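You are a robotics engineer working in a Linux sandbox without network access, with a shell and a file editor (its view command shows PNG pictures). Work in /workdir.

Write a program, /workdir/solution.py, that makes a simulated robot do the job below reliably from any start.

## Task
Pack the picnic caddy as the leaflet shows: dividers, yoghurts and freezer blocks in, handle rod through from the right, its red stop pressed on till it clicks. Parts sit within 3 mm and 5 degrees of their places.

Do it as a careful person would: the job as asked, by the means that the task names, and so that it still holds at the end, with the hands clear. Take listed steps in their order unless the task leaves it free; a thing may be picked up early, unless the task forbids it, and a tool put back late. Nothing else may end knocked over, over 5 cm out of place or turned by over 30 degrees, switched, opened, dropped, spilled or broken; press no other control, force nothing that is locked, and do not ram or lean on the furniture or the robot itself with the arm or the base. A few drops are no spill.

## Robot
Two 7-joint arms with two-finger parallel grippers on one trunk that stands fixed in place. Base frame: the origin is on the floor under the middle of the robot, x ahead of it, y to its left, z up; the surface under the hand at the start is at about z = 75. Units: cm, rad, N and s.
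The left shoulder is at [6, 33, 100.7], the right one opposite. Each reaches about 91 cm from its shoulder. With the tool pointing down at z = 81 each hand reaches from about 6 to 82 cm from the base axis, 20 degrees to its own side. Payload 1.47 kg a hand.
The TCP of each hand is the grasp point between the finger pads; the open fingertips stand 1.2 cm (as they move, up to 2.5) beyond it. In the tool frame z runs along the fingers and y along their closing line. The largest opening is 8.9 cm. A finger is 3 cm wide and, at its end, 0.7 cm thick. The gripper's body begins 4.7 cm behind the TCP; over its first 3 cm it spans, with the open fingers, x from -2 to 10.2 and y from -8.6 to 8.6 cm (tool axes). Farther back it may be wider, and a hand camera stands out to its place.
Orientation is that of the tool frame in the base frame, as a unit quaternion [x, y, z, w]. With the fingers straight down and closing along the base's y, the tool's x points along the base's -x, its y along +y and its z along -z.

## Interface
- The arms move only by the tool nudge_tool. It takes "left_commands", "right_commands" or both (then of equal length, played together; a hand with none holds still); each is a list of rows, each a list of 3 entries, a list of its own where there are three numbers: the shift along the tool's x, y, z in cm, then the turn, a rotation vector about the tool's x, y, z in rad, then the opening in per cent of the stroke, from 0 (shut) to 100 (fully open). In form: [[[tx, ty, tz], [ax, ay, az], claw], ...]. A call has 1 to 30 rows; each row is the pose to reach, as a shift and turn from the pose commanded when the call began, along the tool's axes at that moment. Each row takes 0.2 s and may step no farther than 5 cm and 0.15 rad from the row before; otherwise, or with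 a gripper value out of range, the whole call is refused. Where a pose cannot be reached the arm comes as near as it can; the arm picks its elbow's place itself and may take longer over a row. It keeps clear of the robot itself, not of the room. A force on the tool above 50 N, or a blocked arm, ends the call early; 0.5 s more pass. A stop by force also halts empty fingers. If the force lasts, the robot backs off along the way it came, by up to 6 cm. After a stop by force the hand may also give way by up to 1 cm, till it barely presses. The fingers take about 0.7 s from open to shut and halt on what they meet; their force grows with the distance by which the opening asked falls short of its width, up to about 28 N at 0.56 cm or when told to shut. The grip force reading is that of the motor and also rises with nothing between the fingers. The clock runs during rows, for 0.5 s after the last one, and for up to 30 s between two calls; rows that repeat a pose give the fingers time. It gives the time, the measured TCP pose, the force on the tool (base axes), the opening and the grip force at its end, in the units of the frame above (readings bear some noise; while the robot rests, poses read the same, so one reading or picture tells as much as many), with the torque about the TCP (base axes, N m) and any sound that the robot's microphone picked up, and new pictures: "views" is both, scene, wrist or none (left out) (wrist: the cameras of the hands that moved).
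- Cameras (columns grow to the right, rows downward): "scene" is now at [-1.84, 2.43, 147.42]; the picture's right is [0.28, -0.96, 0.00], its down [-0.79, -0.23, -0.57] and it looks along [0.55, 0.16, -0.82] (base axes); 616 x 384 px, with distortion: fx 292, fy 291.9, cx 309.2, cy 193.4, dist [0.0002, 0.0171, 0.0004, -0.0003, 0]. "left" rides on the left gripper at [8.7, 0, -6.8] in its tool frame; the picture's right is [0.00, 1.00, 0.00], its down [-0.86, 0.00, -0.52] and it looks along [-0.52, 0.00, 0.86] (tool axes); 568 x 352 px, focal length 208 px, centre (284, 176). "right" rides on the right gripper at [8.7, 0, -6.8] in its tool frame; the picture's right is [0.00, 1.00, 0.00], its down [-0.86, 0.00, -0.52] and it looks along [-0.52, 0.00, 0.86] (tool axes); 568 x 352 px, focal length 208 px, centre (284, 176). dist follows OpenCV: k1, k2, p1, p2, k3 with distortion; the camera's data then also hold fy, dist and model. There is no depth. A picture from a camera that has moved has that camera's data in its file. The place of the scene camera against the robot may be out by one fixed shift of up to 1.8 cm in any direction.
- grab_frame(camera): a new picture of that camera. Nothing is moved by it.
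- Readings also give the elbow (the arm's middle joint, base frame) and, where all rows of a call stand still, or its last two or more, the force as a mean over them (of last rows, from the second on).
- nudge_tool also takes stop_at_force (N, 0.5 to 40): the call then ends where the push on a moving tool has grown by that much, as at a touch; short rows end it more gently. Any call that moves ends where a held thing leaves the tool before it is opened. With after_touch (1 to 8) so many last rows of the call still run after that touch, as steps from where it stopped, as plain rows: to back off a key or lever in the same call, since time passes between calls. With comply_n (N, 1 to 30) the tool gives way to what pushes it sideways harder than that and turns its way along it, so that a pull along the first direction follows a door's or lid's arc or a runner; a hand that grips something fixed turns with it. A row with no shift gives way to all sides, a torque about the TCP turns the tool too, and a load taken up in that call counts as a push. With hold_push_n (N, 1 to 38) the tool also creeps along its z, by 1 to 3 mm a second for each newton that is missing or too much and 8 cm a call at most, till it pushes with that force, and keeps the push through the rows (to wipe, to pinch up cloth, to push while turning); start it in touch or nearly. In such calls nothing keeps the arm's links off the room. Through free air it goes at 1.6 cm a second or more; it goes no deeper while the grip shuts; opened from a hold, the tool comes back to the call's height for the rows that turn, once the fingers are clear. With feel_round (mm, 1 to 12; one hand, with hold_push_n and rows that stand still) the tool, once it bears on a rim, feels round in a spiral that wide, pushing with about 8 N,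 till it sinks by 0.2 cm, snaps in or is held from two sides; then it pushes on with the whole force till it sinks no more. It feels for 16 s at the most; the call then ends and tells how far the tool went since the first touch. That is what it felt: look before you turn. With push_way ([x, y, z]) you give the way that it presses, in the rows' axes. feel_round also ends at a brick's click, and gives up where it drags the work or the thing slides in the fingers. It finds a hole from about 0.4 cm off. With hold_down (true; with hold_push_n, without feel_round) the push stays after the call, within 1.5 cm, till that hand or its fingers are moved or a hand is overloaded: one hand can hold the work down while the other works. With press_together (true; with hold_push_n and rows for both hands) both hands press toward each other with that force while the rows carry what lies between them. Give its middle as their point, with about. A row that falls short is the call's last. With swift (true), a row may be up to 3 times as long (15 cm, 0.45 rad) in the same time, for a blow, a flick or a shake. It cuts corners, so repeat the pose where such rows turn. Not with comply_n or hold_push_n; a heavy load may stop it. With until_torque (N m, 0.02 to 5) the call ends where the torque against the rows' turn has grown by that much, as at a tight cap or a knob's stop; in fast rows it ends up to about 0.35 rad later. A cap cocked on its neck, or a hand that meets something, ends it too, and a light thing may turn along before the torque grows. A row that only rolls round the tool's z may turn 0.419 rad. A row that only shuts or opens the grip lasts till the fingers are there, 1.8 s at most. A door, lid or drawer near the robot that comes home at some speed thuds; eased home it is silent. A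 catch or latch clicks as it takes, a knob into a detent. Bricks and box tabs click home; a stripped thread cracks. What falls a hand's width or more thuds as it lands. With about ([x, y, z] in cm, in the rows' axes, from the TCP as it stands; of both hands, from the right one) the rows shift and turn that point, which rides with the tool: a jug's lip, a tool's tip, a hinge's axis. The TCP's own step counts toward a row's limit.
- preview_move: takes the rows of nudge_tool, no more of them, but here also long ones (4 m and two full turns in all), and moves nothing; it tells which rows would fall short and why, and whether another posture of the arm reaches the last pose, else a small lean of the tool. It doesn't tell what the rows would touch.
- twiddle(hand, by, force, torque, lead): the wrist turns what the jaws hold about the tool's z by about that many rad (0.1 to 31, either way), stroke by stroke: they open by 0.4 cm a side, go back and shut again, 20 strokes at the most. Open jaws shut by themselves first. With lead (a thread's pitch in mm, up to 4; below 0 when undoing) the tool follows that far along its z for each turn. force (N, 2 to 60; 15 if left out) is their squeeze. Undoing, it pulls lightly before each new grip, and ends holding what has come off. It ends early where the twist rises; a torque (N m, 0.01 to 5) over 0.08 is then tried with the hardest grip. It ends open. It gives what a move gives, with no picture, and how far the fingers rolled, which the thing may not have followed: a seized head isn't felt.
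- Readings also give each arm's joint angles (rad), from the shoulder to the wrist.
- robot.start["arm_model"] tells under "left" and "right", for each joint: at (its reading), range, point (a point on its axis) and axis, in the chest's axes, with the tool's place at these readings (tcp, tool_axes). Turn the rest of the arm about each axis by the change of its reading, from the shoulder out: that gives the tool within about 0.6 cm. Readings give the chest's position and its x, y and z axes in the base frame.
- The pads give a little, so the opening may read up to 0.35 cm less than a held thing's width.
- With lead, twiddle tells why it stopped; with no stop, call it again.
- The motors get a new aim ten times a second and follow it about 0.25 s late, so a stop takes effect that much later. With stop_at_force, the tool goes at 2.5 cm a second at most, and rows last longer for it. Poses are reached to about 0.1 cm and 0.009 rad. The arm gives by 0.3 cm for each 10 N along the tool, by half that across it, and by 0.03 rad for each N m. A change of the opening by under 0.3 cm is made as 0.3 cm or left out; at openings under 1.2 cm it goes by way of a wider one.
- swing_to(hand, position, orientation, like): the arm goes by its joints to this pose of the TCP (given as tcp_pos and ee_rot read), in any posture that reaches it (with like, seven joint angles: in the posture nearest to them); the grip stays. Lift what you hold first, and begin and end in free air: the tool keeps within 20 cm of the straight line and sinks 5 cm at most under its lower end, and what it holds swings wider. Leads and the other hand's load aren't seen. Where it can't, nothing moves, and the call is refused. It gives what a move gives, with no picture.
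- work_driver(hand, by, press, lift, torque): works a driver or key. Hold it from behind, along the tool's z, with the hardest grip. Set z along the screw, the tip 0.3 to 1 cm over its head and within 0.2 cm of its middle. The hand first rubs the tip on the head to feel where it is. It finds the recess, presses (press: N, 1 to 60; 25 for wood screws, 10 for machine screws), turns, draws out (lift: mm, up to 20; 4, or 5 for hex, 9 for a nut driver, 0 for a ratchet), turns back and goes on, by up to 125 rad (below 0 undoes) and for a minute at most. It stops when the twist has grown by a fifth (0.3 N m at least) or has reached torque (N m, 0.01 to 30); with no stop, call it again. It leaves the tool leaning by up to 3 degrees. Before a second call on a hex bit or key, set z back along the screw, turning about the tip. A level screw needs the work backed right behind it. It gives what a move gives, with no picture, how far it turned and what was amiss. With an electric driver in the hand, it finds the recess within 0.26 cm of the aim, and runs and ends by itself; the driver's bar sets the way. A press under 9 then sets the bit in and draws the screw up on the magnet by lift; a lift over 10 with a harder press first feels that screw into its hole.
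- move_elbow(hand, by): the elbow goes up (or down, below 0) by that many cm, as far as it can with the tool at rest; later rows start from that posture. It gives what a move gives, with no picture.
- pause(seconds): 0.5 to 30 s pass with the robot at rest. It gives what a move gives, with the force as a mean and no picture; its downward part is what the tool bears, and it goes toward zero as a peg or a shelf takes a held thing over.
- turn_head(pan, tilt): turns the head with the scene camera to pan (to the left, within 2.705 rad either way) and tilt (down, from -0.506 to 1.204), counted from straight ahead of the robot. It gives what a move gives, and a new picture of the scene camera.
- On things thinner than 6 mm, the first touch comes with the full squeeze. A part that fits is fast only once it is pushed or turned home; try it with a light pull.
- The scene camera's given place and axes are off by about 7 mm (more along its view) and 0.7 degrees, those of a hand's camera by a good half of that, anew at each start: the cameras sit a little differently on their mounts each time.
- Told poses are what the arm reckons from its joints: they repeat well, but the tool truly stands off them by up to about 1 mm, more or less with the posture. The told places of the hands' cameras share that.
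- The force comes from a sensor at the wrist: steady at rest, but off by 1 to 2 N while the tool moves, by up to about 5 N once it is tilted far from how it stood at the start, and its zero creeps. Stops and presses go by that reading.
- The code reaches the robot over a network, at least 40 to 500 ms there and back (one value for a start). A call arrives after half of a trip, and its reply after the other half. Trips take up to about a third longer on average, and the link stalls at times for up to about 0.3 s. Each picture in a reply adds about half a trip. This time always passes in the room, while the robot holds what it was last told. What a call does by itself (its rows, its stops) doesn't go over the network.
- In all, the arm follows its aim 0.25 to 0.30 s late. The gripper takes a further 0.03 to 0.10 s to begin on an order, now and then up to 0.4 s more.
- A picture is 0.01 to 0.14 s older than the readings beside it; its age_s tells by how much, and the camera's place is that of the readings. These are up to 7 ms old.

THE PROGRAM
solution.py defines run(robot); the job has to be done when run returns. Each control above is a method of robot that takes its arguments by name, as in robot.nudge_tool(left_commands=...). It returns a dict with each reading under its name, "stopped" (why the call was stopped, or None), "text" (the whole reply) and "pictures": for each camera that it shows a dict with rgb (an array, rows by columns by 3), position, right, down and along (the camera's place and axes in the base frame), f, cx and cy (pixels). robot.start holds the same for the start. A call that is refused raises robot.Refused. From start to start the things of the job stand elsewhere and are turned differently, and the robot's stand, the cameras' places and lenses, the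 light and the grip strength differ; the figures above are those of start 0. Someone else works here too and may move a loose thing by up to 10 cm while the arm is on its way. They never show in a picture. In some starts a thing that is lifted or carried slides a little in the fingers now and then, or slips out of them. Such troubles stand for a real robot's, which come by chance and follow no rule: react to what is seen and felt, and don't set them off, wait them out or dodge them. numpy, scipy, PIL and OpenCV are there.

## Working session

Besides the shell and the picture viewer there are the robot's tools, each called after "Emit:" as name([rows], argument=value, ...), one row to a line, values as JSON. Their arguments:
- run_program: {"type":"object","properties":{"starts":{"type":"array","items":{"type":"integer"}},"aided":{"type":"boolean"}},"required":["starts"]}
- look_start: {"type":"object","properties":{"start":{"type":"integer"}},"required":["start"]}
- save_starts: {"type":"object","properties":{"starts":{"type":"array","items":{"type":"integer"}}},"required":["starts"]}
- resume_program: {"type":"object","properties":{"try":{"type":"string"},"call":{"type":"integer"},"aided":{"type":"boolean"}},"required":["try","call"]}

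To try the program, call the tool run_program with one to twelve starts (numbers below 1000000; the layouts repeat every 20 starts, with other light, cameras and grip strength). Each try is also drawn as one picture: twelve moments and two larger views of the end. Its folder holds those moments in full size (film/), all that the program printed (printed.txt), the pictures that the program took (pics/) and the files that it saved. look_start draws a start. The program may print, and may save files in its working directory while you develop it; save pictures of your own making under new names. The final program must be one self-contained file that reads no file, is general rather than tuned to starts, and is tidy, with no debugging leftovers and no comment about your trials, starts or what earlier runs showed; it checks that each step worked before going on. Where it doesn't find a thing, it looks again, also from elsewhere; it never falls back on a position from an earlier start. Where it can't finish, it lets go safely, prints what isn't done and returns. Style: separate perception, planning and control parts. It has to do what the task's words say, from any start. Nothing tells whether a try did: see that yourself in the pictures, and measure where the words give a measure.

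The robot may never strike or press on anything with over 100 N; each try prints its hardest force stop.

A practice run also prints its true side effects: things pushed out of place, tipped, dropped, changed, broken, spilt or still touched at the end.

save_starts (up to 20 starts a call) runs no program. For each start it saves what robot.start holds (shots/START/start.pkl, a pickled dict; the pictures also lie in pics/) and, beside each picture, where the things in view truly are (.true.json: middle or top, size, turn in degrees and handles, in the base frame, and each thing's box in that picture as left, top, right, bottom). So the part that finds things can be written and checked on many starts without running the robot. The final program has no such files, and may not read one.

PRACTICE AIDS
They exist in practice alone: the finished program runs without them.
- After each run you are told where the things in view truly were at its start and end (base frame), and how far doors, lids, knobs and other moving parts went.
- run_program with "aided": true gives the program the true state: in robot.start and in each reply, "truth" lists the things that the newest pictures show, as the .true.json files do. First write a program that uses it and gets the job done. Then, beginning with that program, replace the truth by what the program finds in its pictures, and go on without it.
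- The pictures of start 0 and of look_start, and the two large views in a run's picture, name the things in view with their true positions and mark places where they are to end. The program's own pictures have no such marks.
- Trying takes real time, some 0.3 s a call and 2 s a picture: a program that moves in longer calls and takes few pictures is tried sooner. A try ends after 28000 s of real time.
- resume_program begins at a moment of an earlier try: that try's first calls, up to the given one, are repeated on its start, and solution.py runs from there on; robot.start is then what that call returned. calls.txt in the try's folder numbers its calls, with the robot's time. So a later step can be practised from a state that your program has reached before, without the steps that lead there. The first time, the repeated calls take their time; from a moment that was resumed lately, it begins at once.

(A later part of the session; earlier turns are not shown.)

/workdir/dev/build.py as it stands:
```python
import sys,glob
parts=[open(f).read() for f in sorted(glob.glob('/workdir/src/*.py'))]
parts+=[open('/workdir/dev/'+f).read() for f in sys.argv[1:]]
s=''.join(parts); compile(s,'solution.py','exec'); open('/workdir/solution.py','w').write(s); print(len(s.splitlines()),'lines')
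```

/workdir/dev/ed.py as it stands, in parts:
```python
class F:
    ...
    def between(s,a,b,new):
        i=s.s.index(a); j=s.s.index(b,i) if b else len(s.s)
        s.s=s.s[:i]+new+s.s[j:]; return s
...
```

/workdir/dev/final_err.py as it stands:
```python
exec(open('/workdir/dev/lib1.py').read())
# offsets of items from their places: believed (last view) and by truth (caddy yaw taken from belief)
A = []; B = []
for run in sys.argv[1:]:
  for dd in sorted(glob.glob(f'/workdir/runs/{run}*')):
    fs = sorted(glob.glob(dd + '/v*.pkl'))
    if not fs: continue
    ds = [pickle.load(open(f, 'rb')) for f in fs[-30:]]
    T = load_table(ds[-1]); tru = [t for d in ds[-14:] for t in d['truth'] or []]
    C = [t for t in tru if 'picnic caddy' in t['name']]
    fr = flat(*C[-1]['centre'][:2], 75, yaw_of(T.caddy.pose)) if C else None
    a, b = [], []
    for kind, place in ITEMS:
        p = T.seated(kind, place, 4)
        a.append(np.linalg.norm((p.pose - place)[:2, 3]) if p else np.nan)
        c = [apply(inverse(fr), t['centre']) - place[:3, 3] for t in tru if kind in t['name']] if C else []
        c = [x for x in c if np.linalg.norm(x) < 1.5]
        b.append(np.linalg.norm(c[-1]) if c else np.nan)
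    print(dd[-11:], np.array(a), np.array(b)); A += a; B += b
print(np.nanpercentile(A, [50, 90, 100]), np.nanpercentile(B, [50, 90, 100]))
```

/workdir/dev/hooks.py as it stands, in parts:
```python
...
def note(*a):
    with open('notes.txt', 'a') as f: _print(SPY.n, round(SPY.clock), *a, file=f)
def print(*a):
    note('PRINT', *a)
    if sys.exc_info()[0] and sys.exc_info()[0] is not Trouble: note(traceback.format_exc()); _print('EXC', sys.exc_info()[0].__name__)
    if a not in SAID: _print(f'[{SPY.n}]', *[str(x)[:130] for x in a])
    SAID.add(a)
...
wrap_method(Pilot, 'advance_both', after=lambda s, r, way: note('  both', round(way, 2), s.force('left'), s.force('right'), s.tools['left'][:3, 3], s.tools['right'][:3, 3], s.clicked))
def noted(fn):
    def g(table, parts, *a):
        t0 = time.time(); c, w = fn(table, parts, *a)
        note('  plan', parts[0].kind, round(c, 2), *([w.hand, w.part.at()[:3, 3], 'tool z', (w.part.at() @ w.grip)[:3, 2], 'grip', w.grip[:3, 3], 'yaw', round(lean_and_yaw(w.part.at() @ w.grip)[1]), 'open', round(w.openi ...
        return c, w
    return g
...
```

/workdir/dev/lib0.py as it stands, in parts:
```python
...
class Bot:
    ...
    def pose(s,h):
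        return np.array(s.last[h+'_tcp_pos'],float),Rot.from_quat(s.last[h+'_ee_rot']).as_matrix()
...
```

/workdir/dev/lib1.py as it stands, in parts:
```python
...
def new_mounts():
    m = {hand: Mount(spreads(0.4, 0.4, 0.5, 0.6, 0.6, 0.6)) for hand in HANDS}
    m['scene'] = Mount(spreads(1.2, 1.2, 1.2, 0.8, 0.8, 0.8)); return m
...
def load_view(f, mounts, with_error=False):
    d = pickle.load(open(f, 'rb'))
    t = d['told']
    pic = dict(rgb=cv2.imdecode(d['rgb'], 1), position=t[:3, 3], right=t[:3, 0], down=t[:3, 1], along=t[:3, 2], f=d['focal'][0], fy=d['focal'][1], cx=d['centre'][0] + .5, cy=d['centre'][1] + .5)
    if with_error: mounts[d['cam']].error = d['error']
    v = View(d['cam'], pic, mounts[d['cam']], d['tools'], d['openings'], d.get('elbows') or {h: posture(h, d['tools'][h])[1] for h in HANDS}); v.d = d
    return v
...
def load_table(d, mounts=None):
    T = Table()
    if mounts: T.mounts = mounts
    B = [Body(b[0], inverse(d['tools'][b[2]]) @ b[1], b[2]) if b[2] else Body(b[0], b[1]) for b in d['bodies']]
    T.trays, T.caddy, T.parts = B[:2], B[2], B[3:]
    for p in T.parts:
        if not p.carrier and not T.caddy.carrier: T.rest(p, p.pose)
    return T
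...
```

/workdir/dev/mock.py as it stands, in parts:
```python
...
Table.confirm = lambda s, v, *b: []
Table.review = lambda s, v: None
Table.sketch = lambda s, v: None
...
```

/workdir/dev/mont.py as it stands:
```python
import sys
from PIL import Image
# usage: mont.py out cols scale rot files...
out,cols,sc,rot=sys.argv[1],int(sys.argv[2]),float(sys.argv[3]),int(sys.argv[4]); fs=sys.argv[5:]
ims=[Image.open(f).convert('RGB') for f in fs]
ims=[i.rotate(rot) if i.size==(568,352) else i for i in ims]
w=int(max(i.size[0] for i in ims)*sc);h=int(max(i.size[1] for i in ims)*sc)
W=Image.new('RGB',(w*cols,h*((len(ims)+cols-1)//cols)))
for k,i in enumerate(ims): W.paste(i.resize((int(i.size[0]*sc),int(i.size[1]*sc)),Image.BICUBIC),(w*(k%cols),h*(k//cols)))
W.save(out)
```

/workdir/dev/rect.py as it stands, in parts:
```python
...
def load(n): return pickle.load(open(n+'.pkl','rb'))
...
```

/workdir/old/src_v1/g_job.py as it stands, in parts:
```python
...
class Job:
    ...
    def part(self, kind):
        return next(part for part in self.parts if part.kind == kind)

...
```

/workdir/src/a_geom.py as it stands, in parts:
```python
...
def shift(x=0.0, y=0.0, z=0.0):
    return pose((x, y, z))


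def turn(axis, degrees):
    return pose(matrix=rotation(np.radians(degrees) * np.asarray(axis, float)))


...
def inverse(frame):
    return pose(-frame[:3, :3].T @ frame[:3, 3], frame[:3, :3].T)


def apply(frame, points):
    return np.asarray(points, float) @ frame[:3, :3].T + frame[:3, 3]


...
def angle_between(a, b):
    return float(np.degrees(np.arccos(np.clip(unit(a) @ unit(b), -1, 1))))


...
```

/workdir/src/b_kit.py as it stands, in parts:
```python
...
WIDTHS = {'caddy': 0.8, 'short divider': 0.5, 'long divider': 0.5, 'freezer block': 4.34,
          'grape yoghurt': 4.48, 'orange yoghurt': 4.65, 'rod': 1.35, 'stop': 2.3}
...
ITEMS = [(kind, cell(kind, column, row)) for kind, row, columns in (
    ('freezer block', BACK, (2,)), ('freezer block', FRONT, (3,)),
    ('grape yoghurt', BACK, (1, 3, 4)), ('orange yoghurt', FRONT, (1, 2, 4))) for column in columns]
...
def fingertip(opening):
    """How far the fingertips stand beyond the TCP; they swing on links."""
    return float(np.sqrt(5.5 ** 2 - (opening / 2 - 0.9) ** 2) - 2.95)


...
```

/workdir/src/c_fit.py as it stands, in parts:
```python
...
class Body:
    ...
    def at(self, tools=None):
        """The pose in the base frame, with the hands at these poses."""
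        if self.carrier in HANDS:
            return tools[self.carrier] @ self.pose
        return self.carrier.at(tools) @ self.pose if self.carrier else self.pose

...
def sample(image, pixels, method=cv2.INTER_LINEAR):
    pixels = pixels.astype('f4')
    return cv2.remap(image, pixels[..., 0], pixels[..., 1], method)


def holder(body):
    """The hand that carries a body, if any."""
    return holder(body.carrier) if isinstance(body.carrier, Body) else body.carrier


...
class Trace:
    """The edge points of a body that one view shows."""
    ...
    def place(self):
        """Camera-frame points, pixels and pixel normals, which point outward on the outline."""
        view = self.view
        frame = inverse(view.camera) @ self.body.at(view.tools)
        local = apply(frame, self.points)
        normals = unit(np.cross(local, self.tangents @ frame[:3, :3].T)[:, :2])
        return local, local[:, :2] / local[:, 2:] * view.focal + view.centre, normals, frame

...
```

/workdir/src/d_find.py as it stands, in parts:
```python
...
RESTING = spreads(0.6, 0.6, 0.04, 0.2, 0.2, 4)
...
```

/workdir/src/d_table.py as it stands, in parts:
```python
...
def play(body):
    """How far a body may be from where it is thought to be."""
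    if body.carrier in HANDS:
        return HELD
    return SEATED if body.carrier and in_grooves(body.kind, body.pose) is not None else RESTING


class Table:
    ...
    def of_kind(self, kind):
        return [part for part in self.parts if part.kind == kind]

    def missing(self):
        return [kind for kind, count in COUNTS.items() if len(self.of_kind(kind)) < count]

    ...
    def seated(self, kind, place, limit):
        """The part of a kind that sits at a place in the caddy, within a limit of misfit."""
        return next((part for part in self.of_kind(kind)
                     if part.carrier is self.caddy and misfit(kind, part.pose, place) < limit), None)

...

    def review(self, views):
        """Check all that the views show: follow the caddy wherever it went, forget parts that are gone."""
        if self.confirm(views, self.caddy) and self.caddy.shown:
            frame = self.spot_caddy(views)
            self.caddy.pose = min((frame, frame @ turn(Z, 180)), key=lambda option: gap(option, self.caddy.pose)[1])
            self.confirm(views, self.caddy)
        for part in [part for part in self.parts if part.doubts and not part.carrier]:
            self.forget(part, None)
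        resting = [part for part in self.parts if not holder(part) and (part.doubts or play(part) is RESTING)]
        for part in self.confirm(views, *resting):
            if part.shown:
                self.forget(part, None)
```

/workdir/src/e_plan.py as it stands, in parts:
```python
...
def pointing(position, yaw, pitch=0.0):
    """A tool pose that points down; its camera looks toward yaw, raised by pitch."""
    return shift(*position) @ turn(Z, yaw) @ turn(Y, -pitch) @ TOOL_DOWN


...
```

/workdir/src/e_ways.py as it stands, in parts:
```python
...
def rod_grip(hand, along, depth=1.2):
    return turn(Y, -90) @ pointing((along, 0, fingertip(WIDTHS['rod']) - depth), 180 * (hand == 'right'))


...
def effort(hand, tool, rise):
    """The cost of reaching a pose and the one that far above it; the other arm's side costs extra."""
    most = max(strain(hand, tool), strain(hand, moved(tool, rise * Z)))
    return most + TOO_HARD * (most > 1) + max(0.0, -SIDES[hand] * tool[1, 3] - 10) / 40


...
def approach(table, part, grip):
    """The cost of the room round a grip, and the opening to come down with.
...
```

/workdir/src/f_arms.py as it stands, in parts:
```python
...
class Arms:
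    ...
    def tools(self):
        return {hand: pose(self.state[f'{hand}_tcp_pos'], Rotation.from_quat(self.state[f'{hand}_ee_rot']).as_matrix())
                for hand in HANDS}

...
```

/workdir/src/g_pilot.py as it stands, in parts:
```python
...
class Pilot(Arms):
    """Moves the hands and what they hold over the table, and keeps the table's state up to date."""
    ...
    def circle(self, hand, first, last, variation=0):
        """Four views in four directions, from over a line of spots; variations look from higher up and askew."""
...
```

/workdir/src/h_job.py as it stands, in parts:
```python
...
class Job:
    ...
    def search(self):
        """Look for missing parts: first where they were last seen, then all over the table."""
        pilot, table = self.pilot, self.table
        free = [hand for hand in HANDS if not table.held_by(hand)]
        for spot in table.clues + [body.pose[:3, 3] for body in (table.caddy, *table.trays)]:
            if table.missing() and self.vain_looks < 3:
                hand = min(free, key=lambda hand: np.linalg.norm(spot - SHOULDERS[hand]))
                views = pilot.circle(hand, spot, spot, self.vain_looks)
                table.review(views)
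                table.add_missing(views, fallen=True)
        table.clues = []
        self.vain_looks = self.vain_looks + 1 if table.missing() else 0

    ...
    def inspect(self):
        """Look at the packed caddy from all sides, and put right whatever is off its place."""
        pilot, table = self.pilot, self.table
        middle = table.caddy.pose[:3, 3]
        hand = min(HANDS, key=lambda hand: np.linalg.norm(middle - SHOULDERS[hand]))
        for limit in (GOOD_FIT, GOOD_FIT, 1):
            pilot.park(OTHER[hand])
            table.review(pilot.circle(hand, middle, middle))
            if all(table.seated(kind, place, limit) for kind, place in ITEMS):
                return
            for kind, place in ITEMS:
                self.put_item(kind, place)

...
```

```bash
cd /workdir; grep "^458 \|^474 \|^398 \|^432 " runs/027_start114/notes.txt | grep "orange" | tr '|' '\n' | grep -v divider | cut -c1-80; ls runs/027_start114/o045*; python dev/mont.py /tmp/m.png 2 0.6 0 runs/027_start114/o0452.jpg runs/027_start114/o0454.jpg runs/027_start114/o0456.jpg runs/027_start114/o0458.jpg
```

```text
398 778   see l+l+l+l 
 orange yoghurt s0.94 d0.05/0.1 err[0.06 0.08 0.11] tilt 0 
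 orange yoghurt s0.95 d0.07/0.0 err[0.16 0.11 0.1 ] tilt 0 
 orange yoghurt s0.96 d0.03/0.0 err[0.14 0.1  0.1 ] tilt 0 
 grape yoghurt s0.86 d0.05/0.0 err[-0.04  0.12  0.11] tilt 0 
 grape yoghurt s0.86 d0.03/0.0 err[-0.01  0.07  0.1 ] tilt 0 
 grape yoghurt s0.83 d0.10/0.0 err[-0.    0.11  0.1 ] tilt 0 
 freezer block s0.86 d0.15/2.3 err[0.12 0.   0.13] tilt 0 
 freezer block s0.92 d0.12/0.8 err[0.06 0.08 0.15] tilt 0 
 rod s0.98 d0.09/0.6 err[-0.09  0.11 -0.03] tilt 90 
 stop s0.96 d0.20/0.0 err[-0.01  0.2  -0.01] tilt 0
432 879   see l+l+l+l 
 orange yoghurt s0.93 d0.05/0.1 err[0.06 0.09 0.08] tilt 0 
 orange yoghurt s0.96 d0.08/0.1 err[0.15 0.11 0.1 ] tilt 0 
 orange yoghurt s0.97 d0.06/0.0 err[0.14 0.1  0.09] tilt 0 
 grape yoghurt s0.85 d0.07/0.0 err[-0.05  0.13  0.11] tilt 0 
 grape yoghurt s0.85 d0.10/0.1 err[-0.02  0.06  0.08] tilt 0 
 grape yoghurt s0.86 d0.04/0.0 err[-0.01  0.12  0.09] tilt 0 
 freezer block s0.94 d0.06/0.2 err[0.11 0.07 0.11] tilt 0 
 freezer block s0.93 d0.08/1.5 err[0.06 0.08 0.13] tilt 0 
 rod s0.95 d0.12/0.2 err[-0.03  0.11 -0.01] tilt 90 
 stop s0.94 d0.16/0.0 err[-0.02  0.2  -0.01] tilt 0
458 942   see l+l+l+l 
 orange yoghurt s0.98 d0.04/0.0 err[0.04 0.04 0.02] tilt 0 
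 orange yoghurt s0.94 d0.21/0.0 err[0.1  0.24 0.07] tilt 0 
 orange yoghurt s0.91 d0.14/0.0 err[0.1  0.16 0.05] tilt 0 
 grape yoghurt s0.81 d0.16/0.0 err[-0.03  0.21  0.08] tilt 0 
 grape yoghurt s0.95 d0.11/0.0 err[0.   0.1  0.05] tilt 0 
 grape yoghurt s0.83 d0.10/0.0 err[0.04 0.14 0.07] tilt 0 
 freezer block s0.37 d0.00/0.0 err[ 0.11 -0.01  0.07] tilt 0 
 freezer block s0.30 d0.00/0.0 err[0.05 0.   0.1 ] tilt 0 
 stop s0.95 d0.11/0.0 err[-0.05 -0.   -0.01] tilt 0
474 997   see l+l+l+l 
 orange yoghurt s1.00 d0.05/0.0 err[0.03 0.05 0.02] tilt 0 
 orange yoghurt s0.78 d0.25/0.0 err[0.12 0.29 0.09] tilt 0 
 orange yoghurt s0.89 d0.14/0.0 err[0.11 0.17 0.05] tilt 0 
 grape yoghurt s0.88 d0.13/0.0 err[-0.02  0.2   0.1 ] tilt 0 
 grape yoghurt s0.89 d0.11/0.0 err[0.01 0.13 0.06] tilt 0 
 grape yoghurt s0.84 d0.12/0.0 err[0.06 0.16 0.08] tilt 0 
 stop s0.96 d0.18/0.0 err[-0.04  0.02 -0.01] tilt 0 
 rod s0.94 d0.01/0.3 err[0.01 0.03 0.08] tilt 90 
 freezer block s0.33 d0.00/0.0 err[ 0.1  -0.02  0.1 ] tilt 0
runs/027_start114/o0452.jpg
runs/027_start114/o0454.jpg
runs/027_start114/o0456.jpg
runs/027_start114/o0458.jpg
```

View /tmp/m.png

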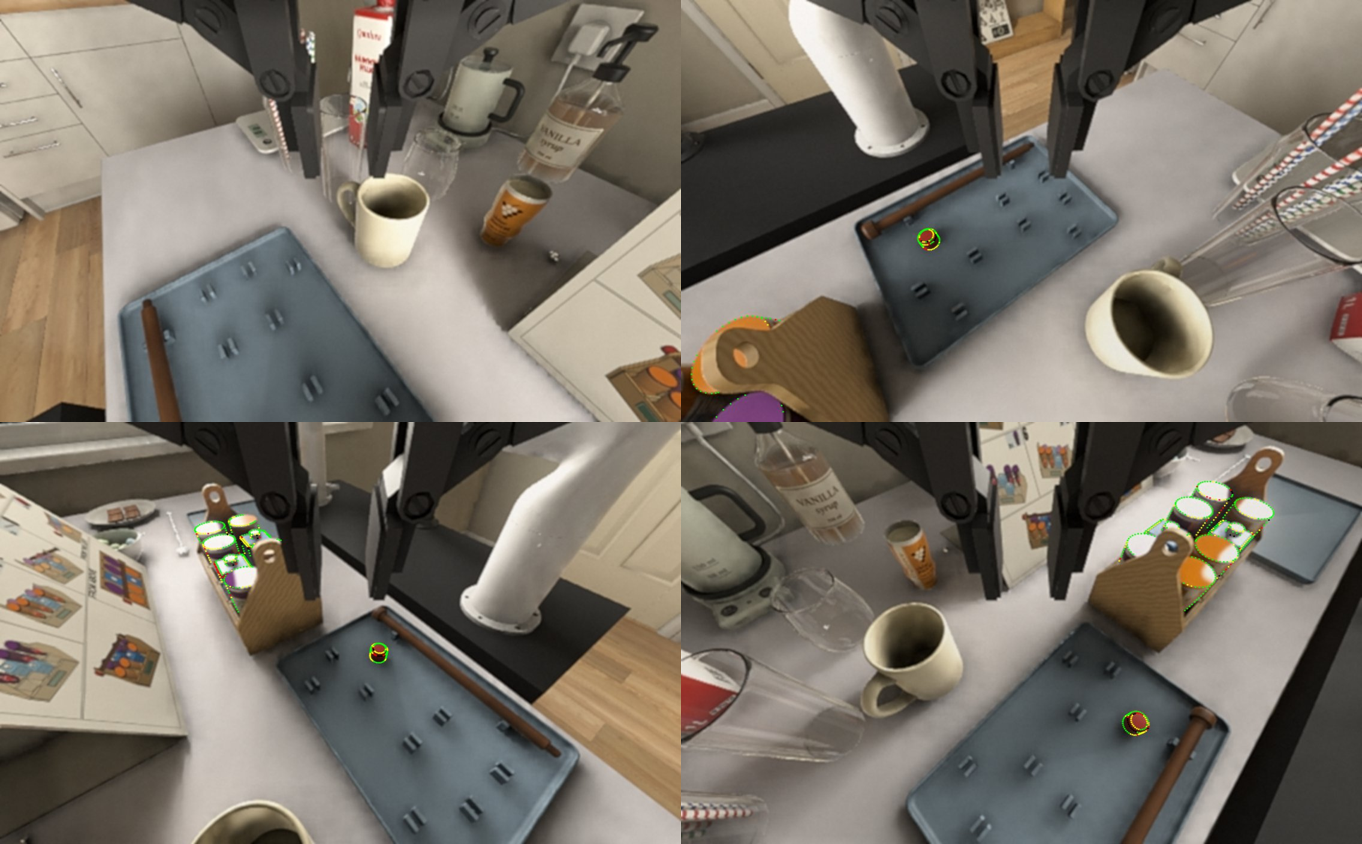

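```bash
cd /workdir; python dev/final_err.py 027 2>&1 | tail -10; for s in 100 103 106 111 116 118; do echo == $s; grep "PRINT\|FORGET" runs/027_start$s/notes.txt | cut -c1-150; echo corrections $(( $(grep -c "rest .*\(yoghurt\|block\) in caddy" runs/027_start$s/notes.txt) - 8 )); done
```

```text
27_start100 [0.1  0.12 0.14 0.09 0.15 0.14 0.1  0.15] [0.13 0.13 0.16 0.07 0.22 0.16 0.11 0.15]
27_start103 [0.09 0.1  0.15 0.01 0.03 0.15 0.08 0.1 ] [0.1  0.16 0.26 0.06 0.03 0.13 0.09 0.17]
27_start105 [0.14 0.18 0.07 0.17 0.09 0.16 0.05 0.14] [0.18 0.2  0.13 0.18 0.05 0.19 0.03 0.13]
27_start106 [0.08 0.13 0.08 0.09 0.18 0.15 0.05 0.23] [0.1  0.08 0.08 0.07 0.02 0.11 0.04 0.06]
27_start111 [0.19 0.03 0.13 0.13 0.08 0.16 0.14 0.02] [0.18 0.08 0.18 0.14 0.04 0.12 0.16 0.08]
27_start114 [0.27  nan 0.18 0.28 0.27 0.13 0.05 0.27] [0.16 0.12 0.17 0.23 0.17 0.11 0.09 0.2 ]
27_start116 [0.13 0.1  0.14 0.13 0.15 0.1  0.13 0.19] [0.1  0.08 0.18 0.2  0.22 0.09 0.06 0.1 ]
27_start118 [0.06 0.11 0.18 0.08 0.02 0.07 0.02 0.13] [0.1  0.1  0.15 0.06 0.03 0.11 0.06 0.03]
[0.13 0.19 0.28] [0.11 0.2  0.26]
== 100
34 93 PRINT turn the label to the front: the left hand fell short by 2.5 cm (stopped in row 17 (left hand): the held thing left the tool; the commande
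255 472 PRINT put in the grape yoghurt: the left hand fell short by 17.5 cm (stopped in row 5 (left hand): the held thing left the tool; the commanded
255 472 FORGET grape yoghurt [42.83 -1.2  97.56]
434 883 PRINT thread the rod: the left hand fell short by 39.1 cm (stopped in row 4 (left hand): the held thing left the tool; the commanded pose is n
434 883 FORGET rod [32.18 50.97 90.69]
446 901 FORGET freezer block [47.92 21.13 80.59]
573 1164 PRINT The caddy is packed.
corrections 3
== 103
163 286 PRINT put in the short divider: the short divider is not where it was
567 1117 PRINT The caddy is packed.
corrections 6
== 106
373 831 PRINT press the stop on: the stop is not where it was
377 834 FORGET stop [40.19 23.79 76.3 ]
444 995 PRINT The caddy is packed.
corrections 0
== 111
468 1027 PRINT The caddy is packed.
corrections 1
== 116
529 997 PRINT The caddy is packed.
corrections 1
== 118
477 1081 PRINT The caddy is packed.
corrections 0
```

```bash
cd /workdir; cat > dev/err_src.py <<'EOF'
exec(open('/workdir/dev/lib1.py').read())
rows = []
for run in sys.argv[1:]:
  for dd in sorted(glob.glob(f'/workdir/runs/{run}*')):
    ds = [(int(f[-8:-4]), pickle.load(open(f, 'rb'))) for f in sorted(glob.glob(dd + '/v*.pkl'))]
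    for (n0, a), (n1, b) in zip(ds, ds[1:]):
        if len(a['bodies']) != len(b['bodies']): continue
        for x, y in zip(a['bodies'], b['bodies']):
            if x[0] in dict(ITEMS) and x[2] and not y[2] and y[3]:
                def tr(d, name, p):
                    c = [np.array(t['centre']) for t in d['truth'] or [] if name in t['name']]
                    return min(c, key=lambda c: np.linalg.norm(c - p)) if c else np.full(3, np.nan)
                cad = b['bodies'][2][1]; tool = a['tools'][x[2]]
                e_cad = cad[:3, 3] - tr(b, 'picnic caddy', cad[:3, 3])
                e_hand = x[1][:3, 3] - tr(a, x[0], x[1][:3, 3])
                e_abs = tr(b, x[0], y[1][:3, 3]) - y[1][:3, 3]
                R = tool[:3, :3].T
                f = lambda e: (R @ (e * [1, 1, 0]))[:2]
                rows.append((dd[-3:], n1, x[0][:2], x[2][0], f(e_cad), f(e_hand), f(e_abs + e_hand), f(e_abs + e_cad), angle_between(x[1][:3, 2], Z), angle_between(tool[:3, 2], -Z)))
for r in rows:
    if np.linalg.norm(r[7]) > 0.2: print(*r[:4], 'cad', r[4], 'hand', r[5], 'drop', r[6], 'total', r[7], round(r[8], 1), round(r[9]))
for k in ('fr', 'gr', 'or'):
  for h in 'lr':
    A = np.array([r[4:8] for r in rows if r[2] == k and r[3] == h]); print(k, h, len(A), 'mean', np.nanmean(A, 0).ravel(), 'sd', np.nanstd(A, 0).ravel())
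EOF
python dev/err_src.py 027 022 020 2>&1 | tail -50
```

```text
100 339 gr r cad [-0.05 -0.06] hand [-0.48 -0.11] drop [-0.67 -0.  ] total [-0.23  0.05] 2.7 0
103 327 gr r cad [ 0.12 -0.06] hand [-0.12 -0.01] drop [-0.18  0.29] total [0.06 0.24] 0.2 0
103 394 or r cad [ 0.14 -0.01] hand [ 0.06 -0.02] drop [0.15 0.06] total [0.23 0.07] 0.4 0
114 236 fr r cad [0.09 0.06] hand [ 0.   -0.03] drop [ 0.15 -0.02] total [0.24 0.07] 0.0 0
114 267 gr l cad [-0.04 -0.11] hand [-0.14 -0.01] drop [ 0.03 -0.19] total [ 0.13 -0.3 ] 0.4 0
114 303 gr r cad [-0.03  0.09] hand [-0.46  0.01] drop [-0.52  0.1 ] total [-0.1   0.18] 4.1 0
114 356 or l cad [-0.3  -0.13] hand [-0.06  0.01] drop [ 0.09 -0.08] total [-0.15 -0.23] 0.5 1
116 347 or l cad [-0.05 -0.  ] hand [-0.03 -0.03] drop [-0.01 -0.26] total [-0.02 -0.23] 0.4 0
t35 435 or r cad [-0.22  0.12] hand [-0.08  0.01] drop [0.09 0.1 ] total [-0.05  0.21] 0.6 1
t42 200 gr r cad [-0.05  0.  ] hand [-0.29  0.01] drop [ 0.04 -0.07] total [ 0.29 -0.07] 2.5 12
t42 236 gr r cad [-0.04  0.03] hand [-0.38 -0.08] drop [-0.12 -0.14] total [ 0.22 -0.03] 0.5 12
t44 241 gr l cad [-0.07 -0.04] hand [-0.44 -0.  ] drop [-0.26  0.22] total [0.11 0.18] 2.0 0
t44 306 gr l cad [0.06 0.06] hand [-0.57  0.07] drop [-0.34 -0.03] total [ 0.28 -0.04] 0.6 24
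t47 267 or l cad [-0.   -0.16] hand [ 0.09 -0.08] drop [-0.09 -0.03] total [-0.18 -0.1 ] 0.3 0
t28 289 or l cad [ 0.08 -0.01] hand [ 0.06 -0.  ] drop [ 0.08 -0.19] total [ 0.09 -0.2 ] 0.4 0
t29 227 gr l cad [0.13 0.03] hand [-0.01  0.01] drop [0.07 0.  ] total [0.21 0.03] 0.4 0
t30 220 gr r cad [-0.06  0.04] hand [-0.23  0.02] drop [ 0.18 -0.13] total [ 0.35 -0.11] 1.8 0
fr l 10 mean [ 0.01 -0.04 -0.03 -0.   -0.   -0.03  0.03 -0.06] sd [0.08 0.07 0.07 0.06 0.06 0.06 0.06 0.06]
fr r 26 mean [ 0.03  0.   -0.01 -0.01  0.03 -0.02  0.07 -0.01] sd [0.06 0.06 0.05 0.05 0.06 0.06 0.07 0.06]
gr l 31 mean [ 0.03 -0.   -0.11  0.01 -0.06 -0.04  0.08 -0.05] sd [0.08 0.06 0.17 0.05 0.16 0.09 0.08 0.09]
gr r 22 mean [ 0.    0.02 -0.13  0.   -0.07  0.02  0.06  0.03] sd [0.07 0.06 0.16 0.05 0.2  0.09 0.12 0.09]
or l 34 mean [-0.01 -0.04  0.01  0.    0.03 -0.04  0.01 -0.08] sd [0.08 0.08 0.06 0.04 0.07 0.08 0.08 0.08]
or r 17 mean [-0.02  0.01 -0.02  0.01  0.03  0.04  0.03  0.05] sd [0.09 0.06 0.06 0.05 0.08 0.05 0.1  0.08]
```

```bash
cd /workdir; python - <<'EOF'
import sys; sys.path.insert(0,'dev'); from ed import F
with F('src/e_ways.py') as f:
    f.between("def rod_grip(hand", "def stop_grips", '''def rod_grip(hand, along, depth=1.2, pitch=0):
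    return turn(Y, -90) @ pointing((along, 0, 0), 180 * (hand == 'right'), pitch) @ shift(z=depth - fingertip(WIDTHS['rod']))


def rod_grips(hand, stations):
    """Grips on the rod at stations along it, the first of them the best; the wrist may lean to its own side."""
    return [(0.3 * index + cost, rod_grip(hand, along, depth, pitch)) for index, along in enumerate(stations)
            for cost, depth, pitch in ((0, 1.2, 0), (0.8, 0.55, 0), (0.5, 0.8, 16))]


''')
EOF
grep -n "def rod_grip" -A14 src/e_ways.py | head -30; cat dev/ed.py
python - <<'EOF'
exec(open('/workdir/dev/lib1.py').read())
M = new_mounts()
for n in (458,):
    v = load_view(f'/workdir/runs/027_start114/v{n:04d}.pkl', M, True); T = load_table(v.d, M)
    for b in T.of_kind('freezer block'):
        t = Trace(v, b, [o for o in T.bodies if o is not b]); _, px, nr, _ = t.place()
        print(sample(v.rgb, (px - 2 * nr)[None])[0][t.outline][::3].tolist())
v = load_view(f'/workdir/runs/027_start114/v0432.pkl', M, True); T = load_table(v.d, M); rod = T.of_kind('rod')[0]
for hand, sts in (('right', (5.5, 7.5, 10, 4)), ('left', (-4.5, -6.5, -9, -3))):
    for c, g in rod_grips(hand, sts): print(hand, g[:3, 3], round(c, 2), round(effort(hand, rod.at() @ g, 12), 2), np.round(approach(T, rod, g), 2))
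EOF
```

```text
63:def rod_grip(hand, along, depth=1.2, pitch=0):
64-    return turn(Y, -90) @ pointing((along, 0, 0), 180 * (hand == 'right'), pitch) @ shift(z=depth - fingertip(WIDTHS['rod']))
65-
66-
67:def rod_grips(hand, stations):
68-    """Grips on the rod at stations along it, the first of them the best; the wrist may lean to its own side."""
69-    return [(0.3 * index + cost, rod_grip(hand, along, depth, pitch)) for index, along in enumerate(stations)
70-            for cost, depth, pitch in ((0, 1.2, 0), (0.8, 0.55, 0), (0.5, 0.8, 16))]
71-
72-
73-def stop_grips():
74-    """Grips that leave the stop's open end free: slanted for one that stands, square for one that lies."""
75-    square = pointing((fingertip(WIDTHS['stop']) - 0.85, 0, 0.9), 0, -90)
76-    return all_round('stop', [(0, pointing((0.74, 0, 2.4), 0, -45)), (1, square)])
77-
78-
79-def width(kind, grip):
80-    """How wide a part is between the pads; a divider may be taken across its edges, and a block by its cap."""
81-    if 'divider' in kind and abs(grip[2, 1]) > 0.5:
class F:
    def __init__(s,name): s.p='/workdir/'+name; s.s=open(s.p).read()
    def sub(s,old,new,n=1):
        assert old in s.s,old
        s.s=s.s.replace(old,new) if n==0 else s.s.replace(old,new,n); return s
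    def between(s,a,b,new):
        i=s.s.index(a); j=s.s.index(b,i) if b else len(s.s)
        s.s=s.s[:i]+new+s.s[j:]; return s
    def __enter__(s): return s
    def __exit__(s,t,*a):
        if t is None: open(s.p,'w').write(s.s)
[[136, 150, 164], [125, 131, 144], [130, 143, 156], [123, 139, 154], [130, 121, 111], [208, 210, 208], [119, 124, 129], [181, 199, 212], [178, 195, 209], [176, 184, 191], [228, 225, 220], [226, 224, 219]]
[[125, 132, 142], [119, 123, 131], [165, 179, 194], [168, 182, 195], [143, 156, 172], [178, 194, 209], [180, 196, 210], [212, 214, 212], [235, 231, 226], [237, 231, 223]]
right [-1.35  0.    5.5 ] 0.0 11.55 [0.36 3.05]
right [-2.   0.   5.5] 0.8 11.55 [0.23 3.05]
right [-1.68 -0.    5.98] 0.5 1.39 [0.38 3.05]
right [-1.35  0.    7.5 ] 0.3 1.48 [5.67 3.05]
right [-2.   0.   7.5] 1.1 1.48 [5.67 3.05]
right [-1.68 -0.    7.98] 0.8 1.31 [5.67 3.05]
right [-1.35  0.   10.  ] 0.6 1.4 [5.67 3.05]
right [-2.  0. 10.] 1.4 1.4 [5.67 3.05]
right [-1.68 -0.   10.48] 1.1 1.21 [5.67 3.05]
right [-1.35  0.    4.  ] 0.9 11.6 [0.36 3.05]
right [-2.  0.  4.] 1.7 11.6 [0.   3.05]
right [-1.68 -0.    4.48] 1.4 1.45 [0.32 3.05]
left [-1.35  0.   -4.5 ] 0.0 11.2 [0.34 3.05]
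left [-2.   0.  -4.5] 0.8 11.18 [0.   3.05]
left [-1.68  0.   -4.98] 0.5 0.81 [0.3  3.05]
left [-1.35  0.   -6.5 ] 0.3 11.12 [5.38 3.05]
left [-2.   0.  -6.5] 1.1 11.11 [5.37 3.05]
left [-1.68  0.   -6.98] 0.8 0.68 [5.47 3.05]
left [-1.35  0.   -9.  ] 0.6 1.0 [5.7  3.05]
left [-2.  0. -9.] 1.4 0.99 [5.7  3.05]
left [-1.68  0.   -9.48] 1.1 0.51 [5.7  3.05]
left [-1.35  0.   -3.  ] 0.9 11.25 [0.34 3.05]
left [-2.  0. -3.] 1.7 11.23 [0.   3.05]
left [-1.68  0.   -3.48] 1.4 0.89 [0.3  3.05]
```

```bash
cd /workdir; python - <<'EOF'
import sys; sys.path.insert(0,'dev'); from ed import F
with F('src/d_table.py') as f:
    f.sub('''    def review(self, views):
        """Check all that the views show: follow the caddy wherever it went, forget parts that are gone."""
''', '''    def review(self, views, from_above=False):
        """Check all that the views show: follow the caddy wherever it went, forget parts that are gone.

        Items in their compartments are judged only from above, unless they are in doubt.
        """
''')
    f.sub('''        resting = [part for part in self.parts if not holder(part) and (part.doubts or play(part) is RESTING)]
''', '''        settled = [] if from_above else [self.seated(kind, place, 4) for kind, place in ITEMS]
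        resting = [part for part in self.parts
                   if not holder(part) and (part.doubts or play(part) is RESTING and part not in settled)]
''')
with F('src/h_job.py') as f:
    f.sub("table.review(pilot.circle(hand, middle, middle))", "table.review(pilot.circle(hand, middle, middle), from_above=True)")
    f.sub('''        for spot in table.clues + [body.pose[:3, 3] for body in (table.caddy, *table.trays)]:
            if table.missing() and self.vain_looks < 3:
''', '''        for spot in table.clues + [body.pose[:3, 3] for body in (table.caddy, *table.trays) if self.vain_looks < 3]:
            if table.missing():
''')
EOF
sed -i 's/Table.review = lambda s, v: None/Table.review = lambda s, v, **k: None/' dev/mock.py
awk '$1>=140 && $1<=200' runs/027_start103/notes.txt | cut -c1-210 | head -30; echo; awk '$1>=364 && $1<=400' runs/027_start106/notes.txt | cut -c1-210 | head -20
```

```text
142 262   see l+r | caddy s0.99 d0.02/0.0 err[0.06 0.05 0.13] tilt 0 | short divider@l s0.99 d0.05/0.1 err[ 0.01 -0.02  0.07] tilt 0
145 264   see l+r | caddy s0.99 d0.01/0.0 err[0.05 0.05 0.13] tilt 0 | short divider@l s0.99 d0.02/0.1 err[0.02 0.04 0.07] tilt 0
147 268   feel left 3 True short [0.   0.01 0.51] [0.1 0.2 0.2]
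150 269   see l+r | caddy s1.00 d0.02/0.0 err[0.07 0.05 0.13] tilt 0 | short divider@l s0.99 d0.02/0.0 err[0.05 0.06 0.11] tilt 0
153 270   see l+r | caddy s1.00 d0.00/0.0 err[0.07 0.04 0.14] tilt 0 | short divider@l s0.99 d0.02/0.0 err[-0.03  0.03  0.09] tilt 0
156 272   see l+r | caddy s0.99 d0.01/0.0 err[0.07 0.04 0.13] tilt 0 | short divider@l s0.99 d0.03/0.1 err[0.02 0.06 0.07] tilt 1
158 277   feel left 3 False short [ 0.02  0.05 -0.04] [0.5 0.3 0.2]
159 283   feel left 5 True short [-0.02  0.03  0.42] [0.  0.5 0.7]
159 283   rest short divider in caddy [5.68 0.   3.1 ] [0. 0. 1.] 0.99
163 286   see l+r | caddy s0.99 d0.25/0.1 err[0.06 0.09 0.14] tilt 0 | short divider s0.29 d0.00/0.0 err[0.1  0.11 0.09] tilt 0
163 286 PRINT put in the short divider: the short divider is not where it was
163 286 RECOVER
167 288   see s+l+r | caddy s0.98 d0.04/0.1 err[0.05 0.05 0.13] tilt 0
167 288   see s+l+r | orange yoghurt s0.95 d0.08/0.0 err[-0.01  0.08  0.01] tilt 0 | orange yoghurt s0.92 d0.08/0.1 err[-0.03  0.06 -0.  ] tilt 0 | orange yoghurt s0.81 d0.11/0.0 err[-0.1   0.06  0.  ] tilt 0 |
167 288 STEP put in the long divider
167 288   plan long divider 0.0 left [51.11 48.47 77.83] tool z [ 0. -0. -1.] grip [2.84 0.   1.81] yaw 85 open 2.2 0.0s
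171 301   see l | long divider s1.00 d0.42/1.2 err[-0.02  0.04  0.04] tilt 0
173 305   feel left 7 False short [ 0.06 -0.05 -0.03] [0.5 0.2 0.4]
174 306   grip left long divider asked 0 got 0.53 26.5
179 313   see l+r | caddy s0.99 d0.02/0.1 err[0.07 0.06 0.12] tilt 0 | long divider@l s0.98 d0.09/1.4 err[-0.06 -0.03  0.11] tilt 0
180 319   feel left 6 False short [-0.01 -0.   -0.03] [0.2 0.1 0. ]
182 319   see l+r | caddy s0.97 d0.03/0.1 err[0.07 0.03 0.12] tilt 0 | long divider@l s0.98 d0.04/0.2 err[-0.07 -0.09  0.15] tilt 1
183 321   feel left 6 False short [0.   0.02 0.07] [ 0.2 -0.1  0.1]
185 321   see l+r | caddy s1.00 d0.02/0.1 err[0.07 0.05 0.13] tilt 0 | long divider@l s0.96 d0.02/0.3 err[-0.03 -0.07  0.09] tilt 1
188 323   see l+r | caddy s1.00 d0.01/0.0 err[0.08 0.05 0.13] tilt 0 | long divider@l s0.93 d0.04/0.3 err[-0.07 -0.1   0.1 ] tilt 2
191 324   see l+r | caddy s1.00 d0.03/0.0 err[ 0.07 -0.02  0.14] tilt 0 | long divider@l s0.96 d0.04/0.1 err[-0.08 -0.04  0.15] tilt 2
193 329   feel left 3 False short [ 0.03  0.02 -0.03] [ 0.4 -0.1 -0.3]
194 335   feel left 5 True short [0.03 0.   0.46] [0.  0.4 1.1]
194 335   rest long divider in caddy [0.  0.  3.1] [0. 0. 1.] 0.96
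198 338   see l+r | caddy s1.00 d0.08/0.1 err[-0.01  0.06  0.14] tilt 0 | long divider s0.94 d0.00/0.0 err[-0.01  0.05  0.09] tilt 1

366 811   see l+r | caddy s0.98 d0.03/0.0 err[-0.08 -0.07  0.06] tilt 0 | rod s0.89 d0.08/0.1 err[-0.06 -0.06  0.1 ] tilt 90
366 811 STEP press the stop on
366 811   plan stop 0.5 left [40.19 23.79 76.3 ] tool z [ 0.24 -0.66 -0.71] grip [-0.25  0.7   2.4 ] yaw 110 open 4.0 0.1s
373 831   see l | stop s0.00 d0.00/0.0 err[ 4.09 -3.91 -0.  ] tilt 0
373 831 PRINT press the stop on: the stop is not where it was
373 831 RECOVER
377 834   see s+l+r | caddy s0.98 d0.01/0.1 err[-0.09 -0.07  0.06] tilt 0
377 834 FORGET stop [40.19 23.79 76.3 ]
377 834   see s+l+r | orange yoghurt s0.99 d0.03/0.0 err[-0.   -0.09  0.02] tilt 0 | orange yoghurt s0.98 d0.03/0.0 err[-0.07 -0.09  0.02] tilt 0 | orange yoghurt s1.00 d0.07/0.0 err[-0.14 -0.1   0.06] tilt 0 |
385 856   see l+l+l+l | caddy s0.97 d0.08/0.2 err[-0.03 -0.04  0.05] tilt 0
385 856   see l+l+l+l | orange yoghurt s0.95 d0.07/0.0 err[ 0.01 -0.01  0.02] tilt 0 | orange yoghurt s0.98 d0.06/0.0 err[-0.04 -0.02  0.01] tilt 0 | orange yoghurt s1.00 d0.21/0.0 err[-0.07  0.12  0.04] tilt 0
385 856   rest stop  [36.02 27.77 76.29] [ 0. -0.  1.] 0.96
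385 856   plan stop 0.59 left [36.02 27.77 76.29] tool z [ 0.24 -0.66 -0.71] grip [-0.25  0.7   2.4 ] yaw 110 open 4.0 0.1s
391 875   see l | stop s1.00 d0.04/0.0 err[-0.06  0.1  -0.02] tilt 0
393 878   feel left 7 False short [ 0.02 -0.02  0.02] [-2.1 -1.5 -0.6]
394 880   grip left stop asked 0 got 2.24 27.5
```

```bash
cd /workdir; python - <<'EOF'
import sys; sys.path.insert(0,'dev'); from ed import F
with F('dev/hooks.py') as f:
    f.sub("def noted(fn):", '''_set_down = Pilot.set_down
def set_down(s, part, frame):
    held, hand = part.pose, part.carrier
    _set_down(s, part, frame)
    foot = part.shape.low * Z; tool = s.tools[hand]; R = tool[:3, :3].T
    note('  foot', part.kind[:2], hand[0], *(R @ (apply(tool @ held, foot) - apply(frame, foot))).round(3)[:2], 'tcp', *(R @ (tool - frame @ inverse(held))[:3, 3]).round(3)[:2])
Pilot.set_down = set_down
def noted(fn):''')
EOF
python dev/build.py hooks.py
```

```text
2517 lines
```

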